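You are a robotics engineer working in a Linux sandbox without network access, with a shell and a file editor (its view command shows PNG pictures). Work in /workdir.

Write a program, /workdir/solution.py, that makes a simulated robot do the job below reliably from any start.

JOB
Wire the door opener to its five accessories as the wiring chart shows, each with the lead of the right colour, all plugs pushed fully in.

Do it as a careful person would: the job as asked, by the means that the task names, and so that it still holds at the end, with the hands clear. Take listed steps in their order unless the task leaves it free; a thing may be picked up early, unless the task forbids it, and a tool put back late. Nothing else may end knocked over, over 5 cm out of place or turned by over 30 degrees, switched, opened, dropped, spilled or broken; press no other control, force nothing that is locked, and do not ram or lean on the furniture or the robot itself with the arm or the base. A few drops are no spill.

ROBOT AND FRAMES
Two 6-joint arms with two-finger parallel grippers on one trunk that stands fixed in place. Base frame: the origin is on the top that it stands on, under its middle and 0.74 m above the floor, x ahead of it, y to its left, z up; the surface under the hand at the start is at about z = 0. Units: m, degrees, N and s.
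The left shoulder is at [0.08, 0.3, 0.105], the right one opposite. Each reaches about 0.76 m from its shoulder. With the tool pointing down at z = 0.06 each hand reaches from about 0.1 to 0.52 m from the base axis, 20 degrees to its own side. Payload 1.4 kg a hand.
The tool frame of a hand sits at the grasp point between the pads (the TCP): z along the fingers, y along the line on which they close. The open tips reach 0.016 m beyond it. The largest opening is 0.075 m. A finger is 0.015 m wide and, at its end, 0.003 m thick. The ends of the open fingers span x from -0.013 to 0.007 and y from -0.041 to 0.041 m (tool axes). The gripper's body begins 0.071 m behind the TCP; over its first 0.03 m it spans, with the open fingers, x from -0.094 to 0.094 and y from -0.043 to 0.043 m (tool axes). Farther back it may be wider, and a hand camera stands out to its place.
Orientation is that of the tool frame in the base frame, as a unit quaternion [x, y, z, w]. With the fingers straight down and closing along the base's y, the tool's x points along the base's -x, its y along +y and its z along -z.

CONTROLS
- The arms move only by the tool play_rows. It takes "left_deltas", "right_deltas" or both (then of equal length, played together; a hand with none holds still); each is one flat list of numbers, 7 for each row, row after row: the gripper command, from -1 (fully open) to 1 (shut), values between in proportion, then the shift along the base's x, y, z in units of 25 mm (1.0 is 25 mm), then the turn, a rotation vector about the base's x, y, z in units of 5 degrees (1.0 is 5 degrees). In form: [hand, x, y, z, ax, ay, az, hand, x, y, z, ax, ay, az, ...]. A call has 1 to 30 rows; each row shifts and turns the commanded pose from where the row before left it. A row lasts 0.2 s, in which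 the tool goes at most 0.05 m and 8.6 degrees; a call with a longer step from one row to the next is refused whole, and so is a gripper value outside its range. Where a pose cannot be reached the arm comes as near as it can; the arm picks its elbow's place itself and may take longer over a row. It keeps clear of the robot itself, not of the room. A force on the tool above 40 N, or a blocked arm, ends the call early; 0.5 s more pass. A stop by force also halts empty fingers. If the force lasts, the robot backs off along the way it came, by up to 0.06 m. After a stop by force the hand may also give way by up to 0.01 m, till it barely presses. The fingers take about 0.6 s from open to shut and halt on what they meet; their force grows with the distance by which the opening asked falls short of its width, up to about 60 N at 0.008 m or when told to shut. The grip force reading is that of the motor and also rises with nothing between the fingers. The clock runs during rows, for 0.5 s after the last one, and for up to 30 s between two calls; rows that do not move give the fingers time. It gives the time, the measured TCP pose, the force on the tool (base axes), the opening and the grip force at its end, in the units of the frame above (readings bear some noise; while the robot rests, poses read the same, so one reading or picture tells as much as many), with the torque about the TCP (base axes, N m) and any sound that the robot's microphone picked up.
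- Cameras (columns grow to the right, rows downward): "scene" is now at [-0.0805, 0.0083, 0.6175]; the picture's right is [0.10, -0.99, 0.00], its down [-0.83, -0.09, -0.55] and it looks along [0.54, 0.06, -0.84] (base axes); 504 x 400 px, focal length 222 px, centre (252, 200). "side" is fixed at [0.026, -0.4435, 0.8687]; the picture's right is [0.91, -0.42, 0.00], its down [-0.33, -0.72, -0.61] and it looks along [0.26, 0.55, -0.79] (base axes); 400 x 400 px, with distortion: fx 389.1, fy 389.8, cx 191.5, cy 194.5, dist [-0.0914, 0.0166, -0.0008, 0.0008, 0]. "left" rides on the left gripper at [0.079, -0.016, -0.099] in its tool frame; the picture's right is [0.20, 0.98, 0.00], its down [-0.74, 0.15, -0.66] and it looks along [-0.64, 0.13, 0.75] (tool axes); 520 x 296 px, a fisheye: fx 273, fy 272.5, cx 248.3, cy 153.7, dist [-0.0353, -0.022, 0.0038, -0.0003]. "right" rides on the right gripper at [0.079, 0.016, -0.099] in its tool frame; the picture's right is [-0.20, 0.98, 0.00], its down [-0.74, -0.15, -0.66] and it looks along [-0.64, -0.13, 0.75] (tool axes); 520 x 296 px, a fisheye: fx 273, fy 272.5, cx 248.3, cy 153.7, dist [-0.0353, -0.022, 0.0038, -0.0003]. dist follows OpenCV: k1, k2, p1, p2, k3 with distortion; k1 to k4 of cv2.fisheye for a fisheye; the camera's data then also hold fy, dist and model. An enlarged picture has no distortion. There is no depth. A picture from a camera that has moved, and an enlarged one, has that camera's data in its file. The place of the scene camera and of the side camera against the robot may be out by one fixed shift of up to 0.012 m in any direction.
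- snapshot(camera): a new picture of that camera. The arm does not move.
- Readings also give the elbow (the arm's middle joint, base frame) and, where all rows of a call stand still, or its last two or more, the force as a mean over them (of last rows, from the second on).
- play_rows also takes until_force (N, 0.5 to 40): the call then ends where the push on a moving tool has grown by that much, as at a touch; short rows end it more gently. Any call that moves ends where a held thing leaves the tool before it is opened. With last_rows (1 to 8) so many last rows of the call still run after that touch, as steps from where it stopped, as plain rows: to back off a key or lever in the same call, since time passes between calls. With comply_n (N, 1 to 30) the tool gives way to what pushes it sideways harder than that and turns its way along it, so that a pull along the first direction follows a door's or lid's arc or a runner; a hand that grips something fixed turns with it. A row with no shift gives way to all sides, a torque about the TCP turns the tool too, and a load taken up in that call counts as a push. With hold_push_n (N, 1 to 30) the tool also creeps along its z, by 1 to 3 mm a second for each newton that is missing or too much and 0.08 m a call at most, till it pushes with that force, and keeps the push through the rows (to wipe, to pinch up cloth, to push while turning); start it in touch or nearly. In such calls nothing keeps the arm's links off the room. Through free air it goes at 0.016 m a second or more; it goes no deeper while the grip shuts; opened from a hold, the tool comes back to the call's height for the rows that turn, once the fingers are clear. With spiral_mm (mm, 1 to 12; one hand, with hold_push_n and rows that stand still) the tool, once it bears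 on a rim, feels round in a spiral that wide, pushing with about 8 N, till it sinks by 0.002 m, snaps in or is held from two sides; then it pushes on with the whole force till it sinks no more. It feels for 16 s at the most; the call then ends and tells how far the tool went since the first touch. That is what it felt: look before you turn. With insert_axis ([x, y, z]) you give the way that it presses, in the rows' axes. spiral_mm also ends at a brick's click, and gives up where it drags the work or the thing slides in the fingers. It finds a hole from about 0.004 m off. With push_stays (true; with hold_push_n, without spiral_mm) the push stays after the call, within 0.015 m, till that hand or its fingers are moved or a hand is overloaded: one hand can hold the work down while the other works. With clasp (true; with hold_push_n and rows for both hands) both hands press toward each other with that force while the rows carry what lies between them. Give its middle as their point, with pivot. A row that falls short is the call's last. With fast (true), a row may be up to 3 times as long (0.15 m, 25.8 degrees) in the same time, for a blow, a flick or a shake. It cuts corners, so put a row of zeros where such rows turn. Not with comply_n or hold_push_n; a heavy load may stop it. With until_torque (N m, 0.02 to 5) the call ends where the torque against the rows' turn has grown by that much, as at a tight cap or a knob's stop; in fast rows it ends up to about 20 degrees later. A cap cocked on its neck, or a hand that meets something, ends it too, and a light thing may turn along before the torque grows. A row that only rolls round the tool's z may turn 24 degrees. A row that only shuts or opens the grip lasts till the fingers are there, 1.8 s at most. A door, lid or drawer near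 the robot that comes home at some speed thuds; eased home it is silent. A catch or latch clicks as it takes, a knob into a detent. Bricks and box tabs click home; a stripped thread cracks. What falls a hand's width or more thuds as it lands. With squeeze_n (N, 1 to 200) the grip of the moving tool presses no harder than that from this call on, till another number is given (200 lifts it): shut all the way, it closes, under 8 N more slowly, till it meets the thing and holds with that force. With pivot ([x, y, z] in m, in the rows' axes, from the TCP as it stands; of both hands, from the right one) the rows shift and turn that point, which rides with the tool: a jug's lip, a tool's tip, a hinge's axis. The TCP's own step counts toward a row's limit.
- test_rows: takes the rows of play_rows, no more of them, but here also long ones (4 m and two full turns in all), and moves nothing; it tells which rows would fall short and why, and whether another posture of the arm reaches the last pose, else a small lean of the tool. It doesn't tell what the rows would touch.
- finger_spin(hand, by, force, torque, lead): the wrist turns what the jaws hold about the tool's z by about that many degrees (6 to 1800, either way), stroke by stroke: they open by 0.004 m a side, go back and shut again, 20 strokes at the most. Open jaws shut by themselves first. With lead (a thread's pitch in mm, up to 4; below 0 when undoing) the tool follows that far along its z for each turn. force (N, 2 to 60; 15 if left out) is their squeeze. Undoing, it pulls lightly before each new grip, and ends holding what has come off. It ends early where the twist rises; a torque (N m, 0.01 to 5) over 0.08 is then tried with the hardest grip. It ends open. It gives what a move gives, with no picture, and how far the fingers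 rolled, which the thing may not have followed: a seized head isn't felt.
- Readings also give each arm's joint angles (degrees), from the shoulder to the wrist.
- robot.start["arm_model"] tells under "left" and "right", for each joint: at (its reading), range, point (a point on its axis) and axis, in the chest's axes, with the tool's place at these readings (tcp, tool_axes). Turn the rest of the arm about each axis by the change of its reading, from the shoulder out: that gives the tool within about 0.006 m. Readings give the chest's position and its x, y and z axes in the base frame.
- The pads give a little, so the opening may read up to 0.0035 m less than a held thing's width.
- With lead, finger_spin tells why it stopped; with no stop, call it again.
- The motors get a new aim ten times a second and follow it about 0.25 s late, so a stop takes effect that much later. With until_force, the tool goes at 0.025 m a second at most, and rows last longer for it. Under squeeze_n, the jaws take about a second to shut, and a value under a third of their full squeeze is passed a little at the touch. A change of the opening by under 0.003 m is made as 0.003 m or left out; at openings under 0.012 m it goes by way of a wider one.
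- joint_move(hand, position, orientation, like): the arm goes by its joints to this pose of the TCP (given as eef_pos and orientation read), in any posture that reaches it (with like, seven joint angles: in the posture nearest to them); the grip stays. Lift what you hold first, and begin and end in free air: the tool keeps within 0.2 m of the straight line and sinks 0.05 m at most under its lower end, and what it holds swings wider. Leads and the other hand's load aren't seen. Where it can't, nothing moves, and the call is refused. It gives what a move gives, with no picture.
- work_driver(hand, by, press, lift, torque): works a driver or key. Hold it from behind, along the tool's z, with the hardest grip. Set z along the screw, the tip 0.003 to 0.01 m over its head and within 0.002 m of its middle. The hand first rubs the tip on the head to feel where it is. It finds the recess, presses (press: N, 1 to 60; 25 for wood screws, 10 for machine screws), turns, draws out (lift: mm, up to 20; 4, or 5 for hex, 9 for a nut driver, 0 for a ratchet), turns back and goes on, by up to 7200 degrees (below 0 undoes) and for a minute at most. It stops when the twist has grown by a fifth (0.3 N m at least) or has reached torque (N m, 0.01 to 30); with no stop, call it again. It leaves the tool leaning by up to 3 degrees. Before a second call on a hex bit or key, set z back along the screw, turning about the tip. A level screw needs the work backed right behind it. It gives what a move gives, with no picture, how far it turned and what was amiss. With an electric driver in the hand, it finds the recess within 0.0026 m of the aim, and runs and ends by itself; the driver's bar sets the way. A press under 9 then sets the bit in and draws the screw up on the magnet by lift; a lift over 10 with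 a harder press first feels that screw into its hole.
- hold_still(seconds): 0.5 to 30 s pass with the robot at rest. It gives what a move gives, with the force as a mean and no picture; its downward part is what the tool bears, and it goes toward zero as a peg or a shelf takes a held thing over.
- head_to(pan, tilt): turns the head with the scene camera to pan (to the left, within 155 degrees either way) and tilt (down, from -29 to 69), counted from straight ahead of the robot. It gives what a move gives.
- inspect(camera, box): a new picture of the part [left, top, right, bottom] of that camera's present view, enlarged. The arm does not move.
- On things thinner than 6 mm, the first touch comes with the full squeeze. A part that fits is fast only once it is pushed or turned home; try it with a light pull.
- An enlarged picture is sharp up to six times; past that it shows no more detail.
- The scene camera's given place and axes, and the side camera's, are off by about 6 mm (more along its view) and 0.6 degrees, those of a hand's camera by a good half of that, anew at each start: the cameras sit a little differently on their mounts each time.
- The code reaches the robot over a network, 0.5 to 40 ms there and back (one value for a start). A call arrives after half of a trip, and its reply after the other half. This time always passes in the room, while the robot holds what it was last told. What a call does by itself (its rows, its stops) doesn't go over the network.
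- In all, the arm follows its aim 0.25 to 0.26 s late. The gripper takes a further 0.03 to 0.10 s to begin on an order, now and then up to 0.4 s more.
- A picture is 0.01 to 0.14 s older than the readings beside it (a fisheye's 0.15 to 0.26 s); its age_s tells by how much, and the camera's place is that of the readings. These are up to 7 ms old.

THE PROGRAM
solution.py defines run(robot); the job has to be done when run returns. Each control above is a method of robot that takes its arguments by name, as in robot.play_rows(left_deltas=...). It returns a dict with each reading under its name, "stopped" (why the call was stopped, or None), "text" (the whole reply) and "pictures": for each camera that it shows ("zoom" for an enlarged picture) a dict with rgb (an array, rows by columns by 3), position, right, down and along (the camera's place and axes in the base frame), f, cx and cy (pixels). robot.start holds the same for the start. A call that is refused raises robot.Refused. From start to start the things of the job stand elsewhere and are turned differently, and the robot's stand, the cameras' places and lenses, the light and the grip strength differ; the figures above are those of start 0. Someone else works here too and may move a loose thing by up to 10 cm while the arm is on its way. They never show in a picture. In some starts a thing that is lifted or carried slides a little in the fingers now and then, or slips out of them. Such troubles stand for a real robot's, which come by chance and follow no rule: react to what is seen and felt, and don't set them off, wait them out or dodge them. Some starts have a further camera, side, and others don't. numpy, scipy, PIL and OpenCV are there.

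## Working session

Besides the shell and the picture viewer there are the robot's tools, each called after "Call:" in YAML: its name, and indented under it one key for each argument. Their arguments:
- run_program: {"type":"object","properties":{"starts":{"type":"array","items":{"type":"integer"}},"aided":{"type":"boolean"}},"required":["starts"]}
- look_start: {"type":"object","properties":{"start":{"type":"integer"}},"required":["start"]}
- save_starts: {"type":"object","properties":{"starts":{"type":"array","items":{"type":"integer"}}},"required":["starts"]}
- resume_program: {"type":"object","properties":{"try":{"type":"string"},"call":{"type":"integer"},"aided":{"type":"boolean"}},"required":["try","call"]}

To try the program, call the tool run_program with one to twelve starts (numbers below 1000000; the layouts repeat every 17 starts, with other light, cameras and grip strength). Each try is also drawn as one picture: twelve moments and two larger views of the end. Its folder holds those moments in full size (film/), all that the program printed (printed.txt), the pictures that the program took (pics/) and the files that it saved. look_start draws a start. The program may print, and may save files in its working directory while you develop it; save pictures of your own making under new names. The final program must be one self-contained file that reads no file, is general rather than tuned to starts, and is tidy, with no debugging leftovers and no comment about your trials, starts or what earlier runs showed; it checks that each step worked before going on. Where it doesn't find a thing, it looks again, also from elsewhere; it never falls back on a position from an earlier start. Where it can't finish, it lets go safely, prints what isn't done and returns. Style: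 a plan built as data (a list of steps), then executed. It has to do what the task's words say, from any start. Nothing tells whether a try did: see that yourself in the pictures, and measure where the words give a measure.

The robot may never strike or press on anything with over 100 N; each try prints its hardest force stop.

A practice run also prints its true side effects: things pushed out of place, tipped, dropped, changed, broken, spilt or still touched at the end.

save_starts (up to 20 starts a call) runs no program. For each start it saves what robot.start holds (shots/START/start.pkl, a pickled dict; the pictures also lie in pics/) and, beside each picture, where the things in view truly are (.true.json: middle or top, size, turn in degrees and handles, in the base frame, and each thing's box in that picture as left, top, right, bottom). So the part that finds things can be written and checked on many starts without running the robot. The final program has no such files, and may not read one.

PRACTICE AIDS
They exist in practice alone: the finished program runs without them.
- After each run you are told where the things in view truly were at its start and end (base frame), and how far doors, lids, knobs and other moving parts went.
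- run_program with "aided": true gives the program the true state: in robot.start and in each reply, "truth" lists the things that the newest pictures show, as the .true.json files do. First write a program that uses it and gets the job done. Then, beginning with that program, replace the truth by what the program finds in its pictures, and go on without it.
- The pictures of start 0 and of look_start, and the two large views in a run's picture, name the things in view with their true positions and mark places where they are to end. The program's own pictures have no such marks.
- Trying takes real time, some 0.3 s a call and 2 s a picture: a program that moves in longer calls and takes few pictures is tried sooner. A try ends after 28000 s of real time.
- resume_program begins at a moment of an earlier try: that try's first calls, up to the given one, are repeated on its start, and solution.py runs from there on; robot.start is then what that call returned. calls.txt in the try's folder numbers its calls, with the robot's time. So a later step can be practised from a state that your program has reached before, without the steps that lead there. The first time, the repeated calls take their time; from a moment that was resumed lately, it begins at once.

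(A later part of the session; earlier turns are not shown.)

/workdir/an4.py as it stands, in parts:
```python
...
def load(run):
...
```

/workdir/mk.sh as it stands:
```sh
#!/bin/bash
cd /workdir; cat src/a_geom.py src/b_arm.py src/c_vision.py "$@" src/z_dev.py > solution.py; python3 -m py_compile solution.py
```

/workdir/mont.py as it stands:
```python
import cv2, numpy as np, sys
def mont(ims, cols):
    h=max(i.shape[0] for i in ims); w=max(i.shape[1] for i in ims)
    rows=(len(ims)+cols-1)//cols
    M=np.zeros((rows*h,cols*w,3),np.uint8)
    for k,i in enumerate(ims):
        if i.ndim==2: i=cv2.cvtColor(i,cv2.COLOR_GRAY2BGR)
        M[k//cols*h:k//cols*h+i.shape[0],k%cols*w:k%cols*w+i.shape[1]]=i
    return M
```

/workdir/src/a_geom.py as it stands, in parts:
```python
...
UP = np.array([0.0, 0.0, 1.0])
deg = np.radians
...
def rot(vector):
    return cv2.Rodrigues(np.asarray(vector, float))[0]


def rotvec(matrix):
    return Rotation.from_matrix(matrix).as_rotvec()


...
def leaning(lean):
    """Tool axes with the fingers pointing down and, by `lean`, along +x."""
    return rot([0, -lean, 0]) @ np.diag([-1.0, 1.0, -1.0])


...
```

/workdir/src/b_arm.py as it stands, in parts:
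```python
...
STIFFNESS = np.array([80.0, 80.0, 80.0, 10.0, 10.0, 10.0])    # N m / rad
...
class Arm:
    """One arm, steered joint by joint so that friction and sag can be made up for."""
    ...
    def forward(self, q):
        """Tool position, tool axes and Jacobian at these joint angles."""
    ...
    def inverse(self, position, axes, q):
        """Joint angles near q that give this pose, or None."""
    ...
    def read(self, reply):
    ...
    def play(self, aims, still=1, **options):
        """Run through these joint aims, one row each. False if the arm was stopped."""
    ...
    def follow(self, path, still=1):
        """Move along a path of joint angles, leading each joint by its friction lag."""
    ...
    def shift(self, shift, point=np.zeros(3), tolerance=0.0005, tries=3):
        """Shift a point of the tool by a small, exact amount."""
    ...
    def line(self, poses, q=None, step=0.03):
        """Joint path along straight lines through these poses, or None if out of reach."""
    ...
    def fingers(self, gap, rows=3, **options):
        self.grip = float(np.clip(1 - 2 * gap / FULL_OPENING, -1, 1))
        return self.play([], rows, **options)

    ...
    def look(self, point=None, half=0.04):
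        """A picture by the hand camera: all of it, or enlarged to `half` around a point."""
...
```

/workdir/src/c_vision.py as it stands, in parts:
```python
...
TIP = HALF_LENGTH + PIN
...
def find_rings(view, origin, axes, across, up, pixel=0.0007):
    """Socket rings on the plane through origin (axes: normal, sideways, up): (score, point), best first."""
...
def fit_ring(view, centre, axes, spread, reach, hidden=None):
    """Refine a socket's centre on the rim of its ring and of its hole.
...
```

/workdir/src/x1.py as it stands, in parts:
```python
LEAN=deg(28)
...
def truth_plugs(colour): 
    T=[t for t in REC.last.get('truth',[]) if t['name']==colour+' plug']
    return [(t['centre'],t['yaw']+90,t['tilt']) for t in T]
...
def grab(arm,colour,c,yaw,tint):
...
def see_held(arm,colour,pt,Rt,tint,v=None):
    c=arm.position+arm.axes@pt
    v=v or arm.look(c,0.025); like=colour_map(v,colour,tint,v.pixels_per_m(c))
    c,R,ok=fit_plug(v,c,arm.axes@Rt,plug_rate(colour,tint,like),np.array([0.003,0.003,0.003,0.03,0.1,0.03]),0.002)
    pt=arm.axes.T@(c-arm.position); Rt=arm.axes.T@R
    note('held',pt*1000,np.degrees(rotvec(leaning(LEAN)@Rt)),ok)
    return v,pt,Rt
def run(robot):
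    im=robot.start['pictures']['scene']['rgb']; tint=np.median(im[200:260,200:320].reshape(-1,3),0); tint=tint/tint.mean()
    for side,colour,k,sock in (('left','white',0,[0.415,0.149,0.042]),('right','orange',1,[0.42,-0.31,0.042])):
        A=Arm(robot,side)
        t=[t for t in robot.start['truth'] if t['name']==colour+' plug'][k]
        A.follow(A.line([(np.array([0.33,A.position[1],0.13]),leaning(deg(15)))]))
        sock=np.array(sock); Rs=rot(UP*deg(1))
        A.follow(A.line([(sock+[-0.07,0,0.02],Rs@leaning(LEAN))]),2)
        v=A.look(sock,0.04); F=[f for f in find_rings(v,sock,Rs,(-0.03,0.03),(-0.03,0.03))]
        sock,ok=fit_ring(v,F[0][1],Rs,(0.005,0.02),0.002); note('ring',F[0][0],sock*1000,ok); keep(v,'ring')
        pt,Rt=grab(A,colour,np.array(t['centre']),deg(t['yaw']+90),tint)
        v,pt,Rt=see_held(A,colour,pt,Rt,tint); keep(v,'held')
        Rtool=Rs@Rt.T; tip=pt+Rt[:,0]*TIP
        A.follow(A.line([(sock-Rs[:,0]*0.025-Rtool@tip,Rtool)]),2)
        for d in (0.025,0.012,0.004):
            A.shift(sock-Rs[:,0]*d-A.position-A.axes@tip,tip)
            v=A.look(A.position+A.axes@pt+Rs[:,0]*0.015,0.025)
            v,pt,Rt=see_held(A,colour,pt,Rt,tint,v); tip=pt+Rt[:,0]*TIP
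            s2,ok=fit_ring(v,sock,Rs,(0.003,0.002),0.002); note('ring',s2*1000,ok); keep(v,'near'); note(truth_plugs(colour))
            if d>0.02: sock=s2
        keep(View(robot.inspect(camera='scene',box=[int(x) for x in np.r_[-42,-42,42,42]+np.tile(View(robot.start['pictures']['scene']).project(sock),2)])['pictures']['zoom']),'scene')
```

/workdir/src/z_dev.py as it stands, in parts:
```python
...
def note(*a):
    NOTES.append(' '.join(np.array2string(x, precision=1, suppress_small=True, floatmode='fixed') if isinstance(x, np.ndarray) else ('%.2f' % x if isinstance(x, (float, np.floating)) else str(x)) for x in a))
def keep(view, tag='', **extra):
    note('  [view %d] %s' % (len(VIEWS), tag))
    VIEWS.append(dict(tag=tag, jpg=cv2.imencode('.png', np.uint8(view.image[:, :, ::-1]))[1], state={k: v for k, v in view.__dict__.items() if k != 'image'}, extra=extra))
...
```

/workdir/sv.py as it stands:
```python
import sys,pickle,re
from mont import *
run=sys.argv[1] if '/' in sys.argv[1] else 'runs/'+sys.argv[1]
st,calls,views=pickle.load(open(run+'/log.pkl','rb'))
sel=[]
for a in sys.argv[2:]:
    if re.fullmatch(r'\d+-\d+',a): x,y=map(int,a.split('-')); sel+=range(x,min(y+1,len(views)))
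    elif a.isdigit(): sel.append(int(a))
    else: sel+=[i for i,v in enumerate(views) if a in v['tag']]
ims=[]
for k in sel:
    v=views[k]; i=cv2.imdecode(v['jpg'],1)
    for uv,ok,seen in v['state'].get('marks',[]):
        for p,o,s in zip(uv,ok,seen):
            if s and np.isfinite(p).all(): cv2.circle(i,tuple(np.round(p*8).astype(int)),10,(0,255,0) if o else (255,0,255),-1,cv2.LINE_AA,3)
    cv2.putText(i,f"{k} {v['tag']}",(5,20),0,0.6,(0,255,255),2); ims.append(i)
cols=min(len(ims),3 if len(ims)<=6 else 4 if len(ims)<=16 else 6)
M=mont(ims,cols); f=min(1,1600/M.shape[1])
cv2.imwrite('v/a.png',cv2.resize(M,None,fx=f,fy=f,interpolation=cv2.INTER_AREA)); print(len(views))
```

```bash
cd /workdir && cat runs/008_start0/notes.txt | cut -c1-220; python3 sv.py 008_start0 0-15
```

```text
ring 0.96 [412.7 144.6  48.6] 0.90
  [view 0] ring
plug white 0.84 [321.3 215.9   7.2] [-0.8  0.4 -0.1] 0.91
  [view 1] table white
track white [322.7 215.7   8.0] [-0.5  0.1 -0.2] 0.97
  [view 2] track white
   shift left [ 1.2  0.6 -0.5]
   shift left [ 0.8 -0.5 -0.2]
force [-8.5  1.4  2.9]
track white [320.5 216.0   7.4] [-0.5  0.5 -0.1] 0.89
  [view 3] track white
in tool [-3.6 -0.1 15.2]
gap 14.10 [-4.8  0.2  0.3]
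   shift left [-2.3  1.1 -1.3]
held [-3.4  0.6 15.7] [ 1.4 -0.5  1.4] 0.58
  [view 4] held
   shift left [-0.3 -0.8  0.3]
   shift left [-0.4 -0.7  0.2]
   shift left [0.9 0.9 0.2]
held [-4.7  0.8 17.6] [ 1.3 -3.1  1.8] 0.58
ring [414.1 144.7  48.1] 0.61
  [view 5] near
[([0.36, 0.146, 0.048], 1.0, 90), ([0.32, 0.314, 0.008], 33.0, 90)]
   shift left [1.8 1.2 2.8]
   shift left [-1.3 -0.3 -0.2]
   shift left [ 0.0  1.5 -1.3]
held [-5.1  1.2 18.2] [ 0.4 -3.6 -0.5] 0.58
ring [414.2 145.9  47.3] 0.38
  [view 6] near
[([0.373, 0.145, 0.049], 2.0, 90), ([0.32, 0.314, 0.008], 34.0, 90)]
   shift left [ 1.1 -0.8  0.4]
   shift left [ 0.7 -0.6  0.1]
   shift left [-1.0  0.0 -0.3]
held [-5.0  1.5 18.3] [ 0.7 -4.4  1.1] 0.78
ring [414.5 147.7  47.3] 0.40
  [view 7] near
[([0.381, 0.144, 0.049], 3.0, 90), ([0.32, 0.314, 0.008], 35.0, 90)]
  [view 8] scene
ring 0.95 [ 417.8 -309.3   52.3] 0.93
  [view 9] ring
plug orange 0.79 [ 368.7 -262.4    8.6] [ 2.1  1.7 -6.7] 0.92
  [view 10] table orange
track orange [ 369.8 -263.1    9.4] [ 1.8  0.3 -6.2] 0.92
  [view 11] track orange
   shift left [-1.1 -1.6 -0.7]
   shift left [ 0.0  0.1 -0.3]
force [6.1 1.2 1.1]
track orange [ 368.2 -264.5    8.3] [ 1.7 -0.4 -6.1] 0.84
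  [view 12] track orange
in tool [-3.4 -1.3 15.6]
gap 14.10 [4.3 1.2 0.3]
   shift left [ 0.6  0.2 -0.8]
held [-4.7 -2.0 14.2] [-0.6 -0.7 -0.3] 0.47
  [view 13] held
   shift left [0.9 0.3 0.2]
   shift left [ 0.2 -0.2  2.0]
   shift left [ 0.1 -0.4  0.3]
held [-4.9 -2.1 14.6] [-0.5 -1.2 -0.3] 0.53
ring [ 418.0 -309.5   53.1] 0.12
  [view 14] near
[([0.373, -0.164, 0.008], 0.0, 90), ([0.366, -0.309, 0.049], 3.0, 90)]
   shift left [1.1 0.3 0.2]
   shift left [-0.8  0.1 -0.9]
   shift left [-0.3  0.6  0.3]
held [-4.7 -2.0 14.3] [-0.7 -0.9 -0.4] 0.52
ring [ 417.8 -308.3   52.6] 0.04
  [view 15] near
[([0.373, -0.164, 0.008], 0.0, 90), ([0.379, -0.31, 0.051], 3.0, 90)]
   shift left [1.2 0.5 0.2]
   shift left [-0.0  0.4  0.9]
   shift left [-1.1 -1.0 -1.9]
held [-5.0 -2.1 14.7] [-0.3 -1.4 -0.2] 0.45
ring [ 417.0 -312.1   51.0] 0.17
  [view 16] near
[([0.373, -0.164, 0.008], 0.0, 90), ([0.388, -0.308, 0.052], 3.0, 90)]
  [view 17] scene
18
```

View /workdir/v/a.png

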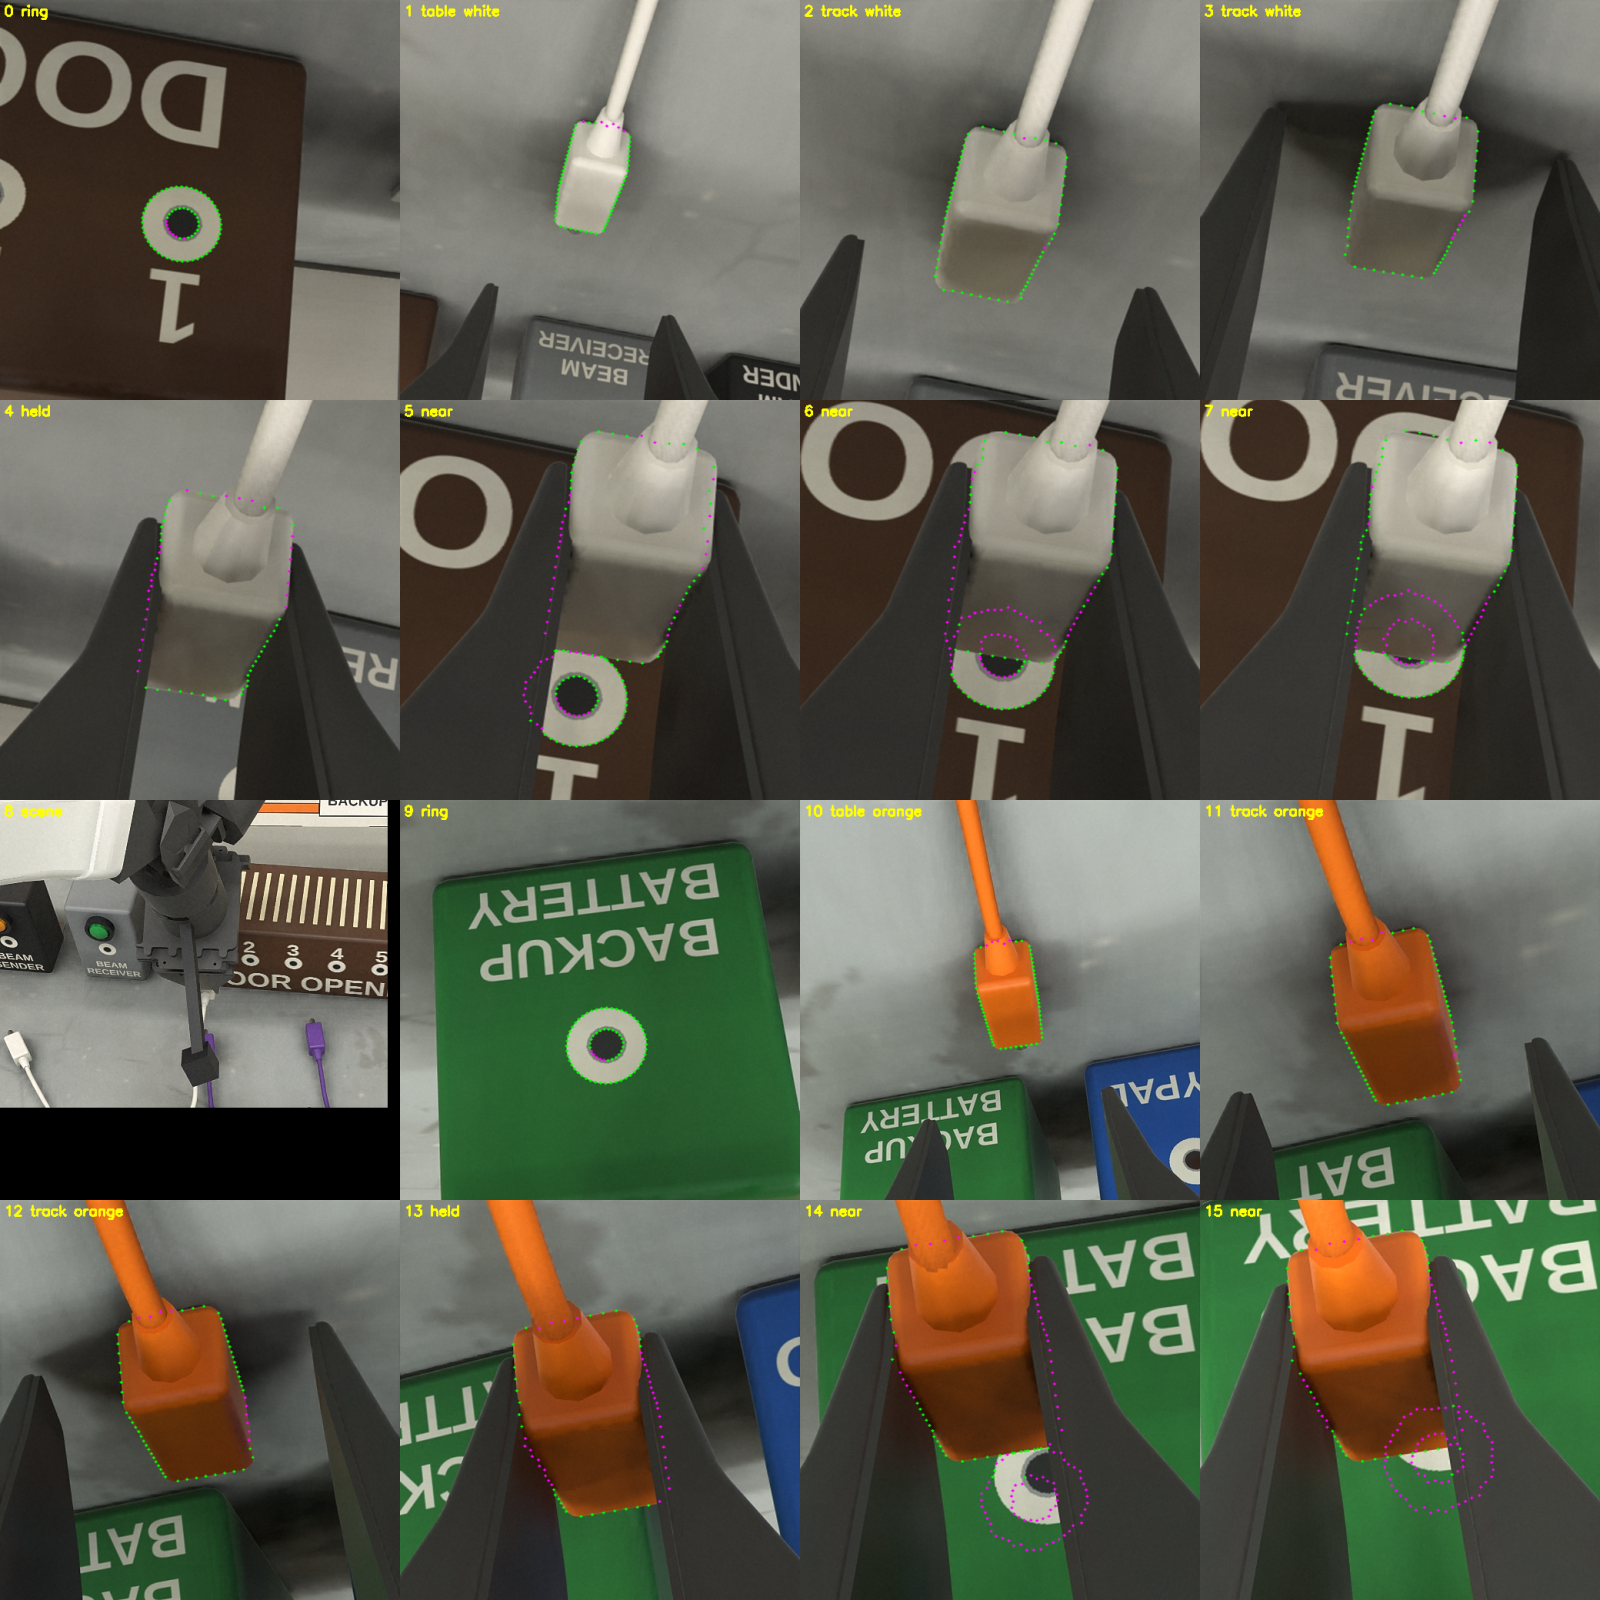

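```bash
cd /workdir && python3 - <<'E'
s=open('src/x1.py').read()
i=s.index('def run(robot)')
head=s[:i]
body='''
def tp(colour,near):
    T=[t for t in truth_plugs(colour) if np.linalg.norm(np.array(t[0])-near)<0.05]
    return T
def run(robot):
    im=robot.start['pictures']['scene']['rgb']; tint=np.median(im[200:260,200:320].reshape(-1,3),0); tint=tint/tint.mean()
    for side,colour,k,sock in (('left','white',0,[0.415,0.149,0.048]),('right','orange',1,[0.42,-0.31,0.048])):
        A=Arm(robot,side); sg=1 if side=='left' else -1
        t=[t for t in robot.start['truth'] if t['name']==colour+' plug'][k]
        A.follow(A.line([(np.array([0.33,A.position[1],0.13]),leaning(deg(15)))]))
        sock=np.array(sock); Rs=rot(UP*deg(1))
        A.follow(A.line([(sock+[-0.07,0,0.02],Rs@leaning(LEAN))]),2)
        v=A.look(sock,0.04); F=[f for f in find_rings(v,sock,Rs,(-0.03,0.03),(-0.03,0.03))]
        sock,ok=fit_ring(v,F[0][1],Rs,(0.005,0.02),0.002); note('ring',F[0][0],sock*1000,ok); keep(v,'ring')
        pt,Rt=grab(A,colour,np.array(t['centre']),deg(t['yaw']+90),tint)
        v,pt,Rt=see_held(A,colour,pt,Rt,tint); keep(v,'held')
        Rtool=Rs@Rt.T; tip=pt+Rt[:,0]*TIP
        A.follow(A.line([(sock-Rs[:,0]*0.025-Rs[:,1]*sg*0.004-UP*0.004-Rtool@tip,Rtool)]),2)
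        v=A.look(sock,0.025); F=find_rings(v,sock,Rs,(-0.015,0.015),(-0.015,0.015))
        if F: sock=F[0][1]
        sock,ok=fit_ring(v,sock,Rs,(0.005,0.003),0.003); note('ring',sock*1000,ok); keep(v,'ring')
        for d in (0.012,0.004):
            A.shift(sock-Rs[:,0]*d-A.position-A.axes@tip,tip)
            v=A.look(A.position+A.axes@pt+Rs[:,0]*0.015,0.025)
            sock,ok=fit_ring(v,sock,Rs,(0.003,0.001),0.002); note('ring',sock*1000,ok); keep(v,'near'); note(tp(colour,sock))
        def rep(tag):
            note(tag,'tip',Rs.T@(A.position+A.axes@tip-sock)*1000,'rot',np.degrees(rotvec(A.axes@Rtool.T)),'F',A.force,'gap',A.gap*1000,tp(colour,sock))
        rep('start')
        for d in (0.001,-0.002,-0.005):
            A.shift(sock-Rs[:,0]*d-A.position-A.axes@tip,tip,tries=1); rep('d=%.0f'%(d*1000))
        v=A.look(sock-Rs[:,0]*0.015,0.025); keep(v,'touch')
        base=A.aim.copy()
        for F in (3,6,9,12,15,18,21,24,28,32):
            J=A.jacobian; lever=J[:3]+np.cross(J[3:].T,A.axes@tip).T
            aim=base+lever.T@(Rs[:,0]*F)/STIFFNESS
            ok=A.play([aim],2); rep('F=%d'%F)
            if F in (12,24): v=A.look(sock-Rs[:,0]*0.015,0.025); keep(v,'push')
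            if not ok: break
        v=A.look(sock-Rs[:,0]*0.015,0.025); keep(v,'push')
        A.play(np.linspace(A.aim,A.q,5)[1:],2); rep('relaxed')
        v=A.look(sock-Rs[:,0]*0.015,0.025); keep(v,'relaxed')
        A.fingers(0.026); rep('open')
        A.shift(UP*0.03-Rs[:,0]*0.02,tries=1); rep('away')
        v=A.look(sock-Rs[:,0]*0.015,0.025); keep(v,'away')
'''
open('src/x2.py','w').write(head+body)
E
./mk.sh src/x2.py
```

```text
(no output)
```

Call:
run_program:
  starts: [0]
  aided: true

```text
start 0: the program ran to its end; ended at 71 s after 85 calls; force stops 0; side effects: none; picture: runs/009_start0/film.png
truly, at the start (base frame, m): yellow lead middle [0.161, 0.079, 0.003]; yellow plug middle [0.261, 0.04, 0.008], turned -83.0 degrees; yellow plug middle [0.25, 0.139, 0.008], turned -83.0 degrees; white lead middle [0.222, 0.265, 0.003]; white plug middle [0.319, 0.217, 0.008], turned -89.0 degrees; white plug middle [0.316, 0.317, 0.008], turned -89.0 degrees; red lead middle [0.215, -0.102, 0.003]; red plug middle [0.321, -0.087, 0.008], turned -110.0 degrees; red plug middle [0.287, -0.181, 0.008], turned -110.0 degrees; purple lead middle [0.254, 0.071, 0.003]; purple plug middle [0.336, 0.142, 0.008], turned -77.0 degrees; purple plug middle [0.358, 0.044, 0.008], turned -77.0 degrees; orange lead middle [0.275, -0.207, 0.003]; orange plug middle [0.373, -0.163, 0.008], turned -94.0 degrees; orange plug middle [0.366, -0.263, 0.008], turned -94.0 degrees; wiring chart middle [0.66, 0.119, 0.168], turned -85.0 degrees
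truly, at the end (base frame, m): yellow lead middle [0.161, 0.079, 0.003]; yellow plug middle [0.261, 0.04, 0.008], turned -83.0 degrees; yellow plug middle [0.25, 0.139, 0.008], turned -83.0 degrees; white lead middle [0.272, 0.199, 0.01]; white plug middle [0.391, 0.151, 0.01], turned -89.0 degrees; white plug middle [0.32, 0.314, 0.008], turned -51.0 degrees; red lead middle [0.214, -0.102, 0.003]; red plug middle [0.321, -0.087, 0.008], turned -110.0 degrees; red plug middle [0.287, -0.181, 0.008], turned -109.0 degrees; purple lead middle [0.254, 0.071, 0.003]; purple plug middle [0.336, 0.142, 0.008], turned -77.0 degrees; purple plug middle [0.358, 0.044, 0.008], turned -77.0 degrees; orange lead middle [0.295, -0.234, 0.016]; orange plug middle [0.373, -0.163, 0.008], turned -93.0 degrees; orange plug middle [0.397, -0.306, 0.045], turned -87.0 degrees; wiring chart middle [0.66, 0.119, 0.168], turned -85.0 degrees
```

```bash
cd /workdir && cat runs/009_start0/notes.txt | grep -v "shift left" | cut -c1-220; python3 sv.py 009_start0 5-13 19-27
```

```text
ring 0.96 [413.0 144.6  48.5] 0.92
  [view 0] ring
plug white 0.84 [321.0 215.7   6.9] [-0.7  0.4 -0.1] 0.89
  [view 1] table white
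track white [321.8 215.6   8.5] [-0.3  0.5  0.1] 1.00
  [view 2] track white
force [-7.6  0.0  1.1]
track white [320.3 216.0   7.6] [-0.2  0.6 -0.1] 0.89
  [view 3] track white
in tool [-3.8  0.3 15.2]
gap 14.30 [-5.4  0.8  1.2]
held [-3.5  0.5 15.0] [0.2 0.1 1.1] 0.52
  [view 4] held
ring [410.9 145.7  47.0] 0.85
  [view 5] ring
ring [411.7 146.9  47.4] 0.42
  [view 6] near
[([0.375, 0.145, 0.047], 3.0, 91)]
ring [412.5 147.3  48.8] 0.33
  [view 7] near
[([0.382, 0.147, 0.046], 4.0, 91)]
start tip [-4.6  0.1 -1.5] rot [-0.2 -0.5  2.5] F [-1.3 -0.2 -3.6] gap 14.10 [([0.382, 0.147, 0.046], 4.0, 91)]
d=1 tip [-2.7 -0.1 -0.7] rot [-0.2 -0.6  2.5] F [-4.6  1.6 -1.3] gap 14.10 [([0.384, 0.147, 0.048], 4.0, 91)]
d=-2 tip [2.6 1.1 0.8] rot [-0.4 -0.9  3.2] F [-6.6  2.8 -1.7] gap 14.10 [([0.389, 0.148, 0.049], 4.0, 91)]
d=-5 tip [ 5.2 -0.1  0.5] rot [-0.4 -0.8  3.3] F [-6.4  2.8 -1.7] gap 14.10 [([0.391, 0.147, 0.048], 4.0, 91)]
  [view 8] touch
F=3 tip [5.6 0.3 0.6] rot [-0.3 -0.9  3.4] F [-8.4  0.9 -2.1] gap 14.10 [([0.391, 0.147, 0.048], 4.0, 91)]
F=6 tip [6.7 0.3 0.9] rot [-0.3 -1.1  3.4] F [-10.2   1.7  -0.4] gap 14.10 [([0.391, 0.147, 0.048], 4.0, 91)]
F=9 tip [7.3 0.6 1.5] rot [-0.3 -1.2  3.5] F [-15.6   3.4  -2.4] gap 14.10 [([0.391, 0.147, 0.048], 4.0, 91)]
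F=12 tip [7.9 1.1 1.6] rot [-0.3 -1.3  3.6] F [-15.9   0.6  -0.8] gap 14.10 [([0.391, 0.147, 0.048], 4.0, 91)]
  [view 9] push
F=15 tip [8.9 1.2 2.0] rot [-0.3 -1.4  3.7] F [-19.1   1.1  -1.0] gap 14.10 [([0.391, 0.147, 0.048], 4.0, 91)]
F=18 tip [9.4 1.4 2.4] rot [-0.4 -1.6  3.8] F [-23.6   3.8  -1.6] gap 14.10 [([0.391, 0.147, 0.048], 4.0, 91)]
F=21 tip [10.4  1.5  3.0] rot [-0.3 -1.8  3.9] F [-24.5   2.0  -0.9] gap 14.10 [([0.391, 0.147, 0.048], 4.0, 91)]
F=24 tip [10.9  1.8  3.0] rot [-0.4 -1.8  4.0] F [-28.9   2.9  -1.8] gap 14.10 [([0.391, 0.147, 0.048], 4.0, 91)]
  [view 10] push
STOP left stopped in row 3 (left hand): the arm was blocked; the commanded pose is now the measured one 
right_eef_pos: [0.399, -0.2948, 0.1247]
right_orientation: [0.003, 1.0, 0.005, -0.003]
right_ft_force: [-0.4, 0.1, 0.4]
right_mean force: [0.05, -0.1, 0.41]
right_torque: [0.
F=28 tip [6.9 0.3 1.5] rot [-0.4 -1.0  3.5] F [-1.9 -1.1 -0.4] gap 14.10 [([0.391, 0.147, 0.048], 4.0, 91)]
  [view 11] push
relaxed tip [5.1 0.2 0.5] rot [-0.3 -0.7  3.3] F [-1.3 -0.5  0.1] gap 14.10 [([0.391, 0.147, 0.048], 4.0, 91)]
  [view 12] relaxed
open tip [6.5 1.2 1.1] rot [-0.1 -1.1  3.5] F [-1.1 -0.2 -0.2] gap 26.00 [([0.391, 0.151, 0.01], 1.0, 79)]
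away tip [-12.7   2.5  32.3] rot [-2.6 -5.2  2.2] F [ 6.1 -1.7  1.5] gap 26.00 [([0.391, 0.151, 0.01], 1.0, 79)]
  [view 13] away
ring 0.96 [ 418.5 -309.2   52.5] 0.92
  [view 14] ring
plug orange 0.80 [ 369.3 -263.0    8.2] [ 1.8  2.1 -7.0] 0.92
  [view 15] table orange
track orange [ 370.1 -263.3    9.7] [ 1.7  0.3 -6.3] 0.94
  [view 16] track orange
force [5.6 1.5 0.5]
track orange [ 368.5 -264.2    9.1] [ 1.6 -0.4 -6.2] 0.83
  [view 17] track orange
in tool [-2.2 -1.4 15.6]
gap 14.10 [4.6 2.2 0.9]
held [-2.6 -2.0 14.4] [-0.2 -0.7 -0.5] 0.48
  [view 18] held
ring [ 417.6 -308.7   47.1] 0.68
  [view 19] ring
ring [ 417.9 -307.6   48.3] 0.39
  [view 20] near
[([0.379, -0.307, 0.045], 3.0, 90)]
ring [ 417.2 -308.4   46.2] 0.32
  [view 21] near
[([0.387, -0.307, 0.045], 3.0, 90)]
start tip [-4.5 -0.6  1.0] rot [-0.2  0.6 -0.1] F [ 5.4 -0.1 -0.3] gap 14.10 [([0.387, -0.307, 0.045], 3.0, 90)]
d=1 tip [-2.3  0.0 -1.9] rot [-0.2  1.0  0.0] F [-5.4  0.5 -1.8] gap 14.10 [([0.388, -0.307, 0.043], 3.0, 90)]
d=-2 tip [1.1 0.7 0.3] rot [0.0 1.1 0.2] F [-7.3 -0.3 -1.7] gap 14.10 [([0.392, -0.306, 0.045], 3.0, 90)]
d=-5 tip [ 1.5 -0.1  0.3] rot [0.1 1.6 0.0] F [-7.4  1.7 -0.7] gap 14.10 [([0.392, -0.306, 0.045], 3.0, 89)]
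  [view 22] touch
F=3 tip [2.7 0.4 0.7] rot [0.3 1.6 0.1] F [-9.6  2.6 -0.5] gap 14.10 [([0.393, -0.306, 0.045], 3.0, 89)]
F=6 tip [4.8 0.5 1.2] rot [0.3 1.3 0.1] F [-11.8   1.2  -1.5] gap 14.10 [([0.394, -0.306, 0.045], 3.0, 89)]
F=9 tip [6.1 0.9 1.6] rot [0.3 1.0 0.1] F [-13.3   1.2  -0.4] gap 14.10 [([0.395, -0.306, 0.045], 3.0, 89)]
F=12 tip [7.8 1.1 2.2] rot [0.4 0.7 0.2] F [-17.6   0.3   0.0] gap 14.10 [([0.395, -0.306, 0.045], 3.0, 89)]
  [view 23] push
F=15 tip [9.0 1.9 2.5] rot [0.3 0.5 0.3] F [-18.8   0.2  -0.7] gap 14.10 [([0.396, -0.306, 0.045], 3.0, 90)]
F=18 tip [10.0  2.0  3.1] rot [0.3 0.2 0.3] F [-22.4  -0.2  -0.6] gap 14.10 [([0.396, -0.306, 0.045], 3.0, 90)]
STOP right stopped in row 3 (right hand): the arm was blocked; the commanded pose is now the measured one 
right_eef_pos: [0.3916, -0.3061, 0.06]
right_orientation: [-0.014, 0.973, 0.007, 0.229]
right_ft_force: [-1.2, 0.5, -1.1]
right_mean force: [-24.22, 0.69, -1.35]
right_torque
F=21 tip [7.6 1.1 1.7] rot [0.2 0.9 0.2] F [-1.2  0.5 -1.1] gap 14.10 [([0.397, -0.306, 0.045], 3.0, 90)]
  [view 24] push
relaxed tip [6.1 0.9 0.8] rot [0.2 1.2 0.2] F [-1.2  0.7  0.7] gap 14.10 [([0.397, -0.306, 0.045], 3.0, 90)]
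  [view 25] relaxed
open tip [6.1 1.0 0.8] rot [0.2 1.2 0.2] F [-1.2 -1.0 -0.2] gap 26.00 [([0.397, -0.306, 0.045], 3.0, 90)]
away tip [-11.3   0.6  35.1] rot [ 0.1 -5.2  0.0] F [5.8 1.6 2.7] gap 26.00 [([0.397, -0.306, 0.045], 3.0, 90)]
  [view 26] away
27
```

View /workdir/v/a.png

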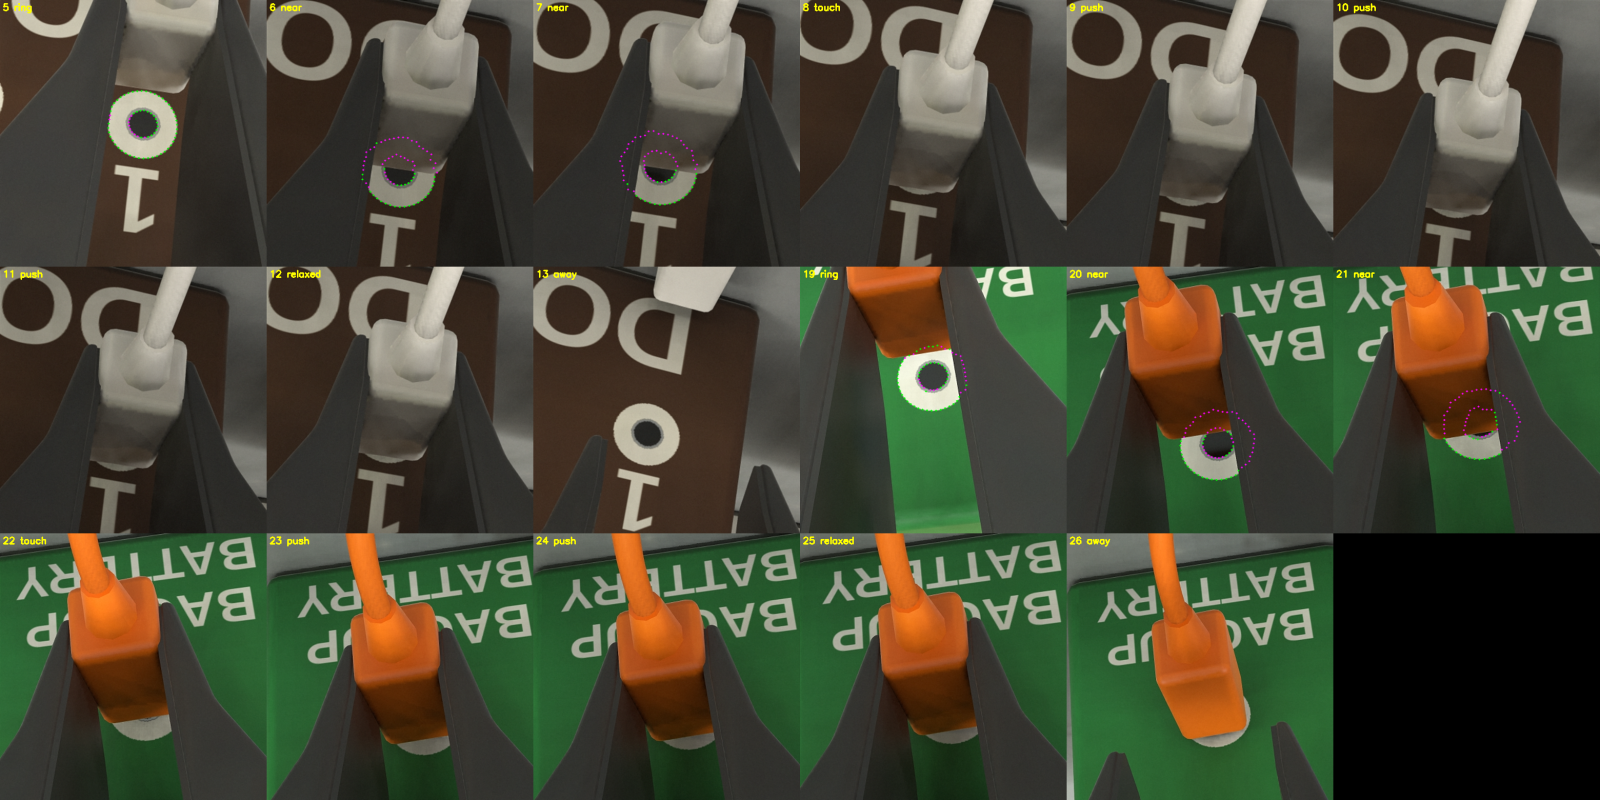

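```bash
cd /workdir && python3 - <<'E'
import pickle
st,calls,views=pickle.load(open('runs/009_start0/log.pkl','rb'))
for i,(n,k,r) in enumerate(calls):
    if r.get('stopped') or 'click' in r['text'] or 'thud' in r['text']: print(i,n,r['text'][:1500]); print(r.keys())
E
```

```text
37 play_rows time: 32.0
left_eef_pos: [0.3849, 0.1448, 0.0613]
left_orientation: [-0.029, 0.967, 0.002, 0.252]
left_ft_force: [-1.9, -1.1, -0.4]
left_mean force: [-28.33, 2.44, -1.38]
left_torque: [0.01, 0.12, 0.01]
left_finger_gap: 0.0141
left_gripper_force: 59.9
left_joint angles: [29.0, 6.3, 0.0, 114.2, 34.0, 104.6, 29.1]
left_elbow: [0.1031, 0.2758, 0.367]
right_eef_pos: [0.399, -0.2948, 0.1247]
right_orientation: [0.003, 1.0, 0.005, -0.003]
right_ft_force: [-0.4, 0.1, 0.4]
right_mean force: [0.05, -0.1, 0.41]
right_torque: [0.02, -0.03, -0.01]
right_finger_gap: 0.075
right_gripper_force: 0.1
right_joint angles: [0.5, 25.4, 0.0, 73.5, 81.5, 89.4, 0.8]
right_elbow: [0.1929, -0.2992, 0.3432]
left joints allow a turn about the tool's z of: [150.0, -90.0]
chest position: [0.0002, 0.0001, 0.1052]
chest axes: [[1.0, -0.0001, 0.0], [0.0001, 1.0, 0.0], [0.0, 0.0, 1.0]]
head pan, tilt: [5.9, 56.8]
stops so far: 1
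stopped in row 3 (left hand): the arm was blocked; the commanded pose is now the measured one
dict_keys(['stopped', 'text', 'time', 'left_eef_pos', 'left_orientation', 'left_ft_force', 'left_mean force', 'left_torque', 'left_finger_gap', 'left_gripper_force', 'left_joint angles', 'left_elbow', 'right_eef_pos', 'right_orientation', 'right_ft_force', 'right_mean force', 'right_torque', 'right_finger_gap', 'right_gripper_force', 'right_joint angles', 'right_elbow', "left joints allow a turn about the tool's z of", 'chest position', 'chest axes', 'head pan, tilt', 'stops so far', 'stopped in row 3 (left hand)', 'truth'])
78 play_rows time: 66.7
left_eef_pos: [0.3626, 0.1479, 0.0884]
left_orientation: [-0.023, 0.958, -0.018, 0.285]
left_ft_force: [0.2, -0.4, 1.1]
left_mean force: [3.66, -1.88, 0.97]
left_torque: [-0.02, -0.01, 0.03]
left_finger_gap: 0.026
left_gripper_force: 0.0
left_joint angles: [30.5, -3.4, 0.0, 119.3, 34.0, 104.9, 29.1]
left_elbow: [0.064, 0.2979, 0.3689]
right_eef_pos: [0.3916, -0.3061, 0.06]
right_orientation: [-0.014, 0.973, 0.007, 0.229]
right_ft_force: [-1.2, 0.5, -1.1]
right_mean force: [-24.22, 0.69, -1.35]
right_torque: [-0.06, 0.17, -0.05]
right_finger_gap: 0.0141
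right_gripper_force: 60.0
right_joint angles: [-1.6, 0.6, 0.0, 120.3, 32.7, 88.1, -2.8]
right_elbow: [0.083, -0.3011, 0.369]
right joints allow a turn about the tool's z of: [120.0, -120.0]
chest position: [0.0002, 0.0001, 0.1052]
chest axes: [[1.0, 0.0002, 0.0], [-0.0002, 1.0, 0.0], [0.0, 0.0, 1.0]]
head pan, tilt: [5.9, 56.8]
stops so far: 2
stopped in row 3 (right hand): the arm was blocked; the commanded pose is now the measured one
dict_keys(['stopped', 'text', 'time', 'left_eef_pos', 'left_orientation', 'left_ft_force', 'left_mean force', 'left_torque', 'left_finger_gap', 'left_gripper_force', 'left_joint angles', 'left_elbow', 'right_eef_pos', 'right_orientation', 'right_ft_force', 'right_mean force', 'right_torque', 'right_finger_gap', 'right_gripper_force', 'right_joint angles', 'right_elbow', "right joints allow a turn about the tool's z of", 'chest position', 'chest axes', 'head pan, tilt', 'stops so far', 'stopped in row 3 (right hand)', 'truth'])
```

```bash
cd /workdir && ls runs/009_start0/film; python3 - <<'E'
import pickle, numpy as np
exec(open('src/a_geom.py').read()); exec(open('src/b_arm.py').read())
st,calls,views=pickle.load(open('runs/009_start0/log.pkl','rb'))
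class R: start=st
note=print
for side in ('left','right'):
    A=Arm(R,side); p,r,_=A.forward(A.q); q=A.q.copy()
    for i,(n,k,rep) in enumerate(calls):
        if n!='play_rows' or side+'_deltas' not in k: continue
        rows=np.array(k[side+'_deltas']).reshape(-1,7)
        for row in rows:
            p=p+row[1:4]*0.025; r=rot(row[4:]*deg(5))@r
        A.read(rep); q=A.inverse(p,r,q)
        if i in range(24,40) or i in range(66,82): print(i,side,np.round((p-A.position)*1000),round(np.linalg.norm(p-A.position)*1000),np.round(np.degrees(rotvec(r@A.axes.T))),np.round(np.degrees(q-A.q),1),rep.get(side+'_mean force'),rep['stopped'])
        if rep['stopped']: p,r,q=A.position,A.axes,A.q
E
```

```text
00_0s.png
01_5s.png
02_10s.png
03_21s.png
04_26s.png
05_32s.png
06_38s.png
07_44s.png
08_50s.png
09_61s.png
10_67s.png
11_71s.png
24 left [4. 0. 1.] 5 [0. 0. 1.] [-0.3  0.9 -1.2  0.5  0.4  0.4] None None
25 left [4. 1. 0.] 5 [ 0. -0.  1.] [-0.3  0.9 -1.1  0.4  0.4  0.3] None None
27 left [22. -2.  9.] 24 [-1. -4.  2.] [-0.6  0.8 -1.7 -3.2  1.6  0.3] [-7.87, 2.02, -1.68] None
28 left [39. -5. 20.] 44 [-2. -8.  3.] [-0.9  0.6 -2.2 -6.7  2.9  0.3] [-11.72, 1.63, -1.39] None
29 left [56. -7. 31.] 64 [ -3. -13.   4.] [ -1.2   0.5  -2.7 -10.3   4.2   0.3] [-14.64, 3.01, -2.08] None
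30 left [71. -9. 44.] 84 [ -4. -17.   5.] [ -1.5   0.4  -3.3 -13.9   5.5   0.3] [-15.77, 1.15, -1.34] None
32 left [ 86. -10.  58.] 104 [ -5. -21.   6.] [ -1.8   0.3  -3.8 -17.4   6.7   0.3] [-18.88, 1.56, -1.55] None
33 left [100. -10.  73.] 124 [ -6. -25.   7.] [ -2.1   0.2  -4.4 -21.    7.9   0.2] [-22.88, 2.54, -1.44] None
34 left [112. -10.  88.] 143 [ -8. -29.   9.] [ -2.4   0.1  -4.9 -24.4   9.1   0.3] [-24.32, 1.53, -1.11] None
35 left [124.  -9. 105.] 163 [ -9. -33.  10.] [ -2.7  -0.1  -5.4 -28.   10.4   0.2] [-28.56, 2.84, -1.95] None
37 left [143.  -6. 130.] 193 [-10. -40.  13.] [ -3.4  -0.1  -6.3 -33.5  12.6   0.3] [-28.33, 2.44, -1.38] stopped in row 3 (left hand): the arm was blocked; the commanded pose is now the measured one
39 left [ 2. -0.  1.] 2 [-0. -0.  0.] [-0.1  0.  -0.1 -0.2  0.1 -0. ] [-1.44, -0.55, -0.23] None
67 right [5. 1. 3.] 6 [ 0. -0.  0.] [-0.   0.8 -1.5  0.7 -0.4 -0.2] None None
68 right [5. 0. 2.] 5 [ 0. -0.  0.] [-0.   0.7 -1.1  0.  -0.2 -0.2] None None
69 right [ 9. -1.  2.] 9 [ 0. -1.  0.] [-0.2  1.1 -1.3 -0.7 -0.1 -0.2] None None
71 right [29. -1. 12.] 31 [-0. -6.  0.] [-0.1  0.8 -1.7 -5.  -0.  -0.3] [-9.62, 1.24, -0.62] None
72 right [47. -2. 24.] 52 [ -0. -11.   0.] [-0.1  0.5 -2.3 -8.9 -0.2 -0.3] [-12.02, 0.83, -1.12] None
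73 right [65. -2. 37.] 75 [ -0. -15.   0.] [ -0.1   0.4  -2.9 -12.9  -0.3  -0.4] [-12.85, 0.54, -0.37] None
74 right [81. -2. 52.] 97 [ -1. -20.   0.] [ -0.1   0.2  -3.5 -16.8  -0.3  -0.5] [-17.7, 0.54, -0.43] None
76 right [97. -3. 69.] 119 [ -1. -25.   1.] [ -0.2   0.   -4.2 -20.8  -0.6  -0.5] [-18.57, 0.31, -0.7] None
77 right [112.  -3.  86.] 141 [ -1. -30.   1.] [ -0.2  -0.1  -4.8 -24.8  -0.6  -0.6] [-22.33, 0.71, -1.01] None
78 right [128.  -2. 107.] 167 [ -1. -35.   1.] [ -0.1  -0.3  -5.5 -29.5  -0.8  -0.5] [-24.22, 0.69, -1.35] stopped in row 3 (right hand): the arm was blocked; the commanded pose is now the measured one
80 right [1. 0. 1.] 2 [ 0. -0.  0.] [ 0.   0.  -0.1 -0.2 -0.   0. ] [-0.36, 0.11, -0.52] None
```

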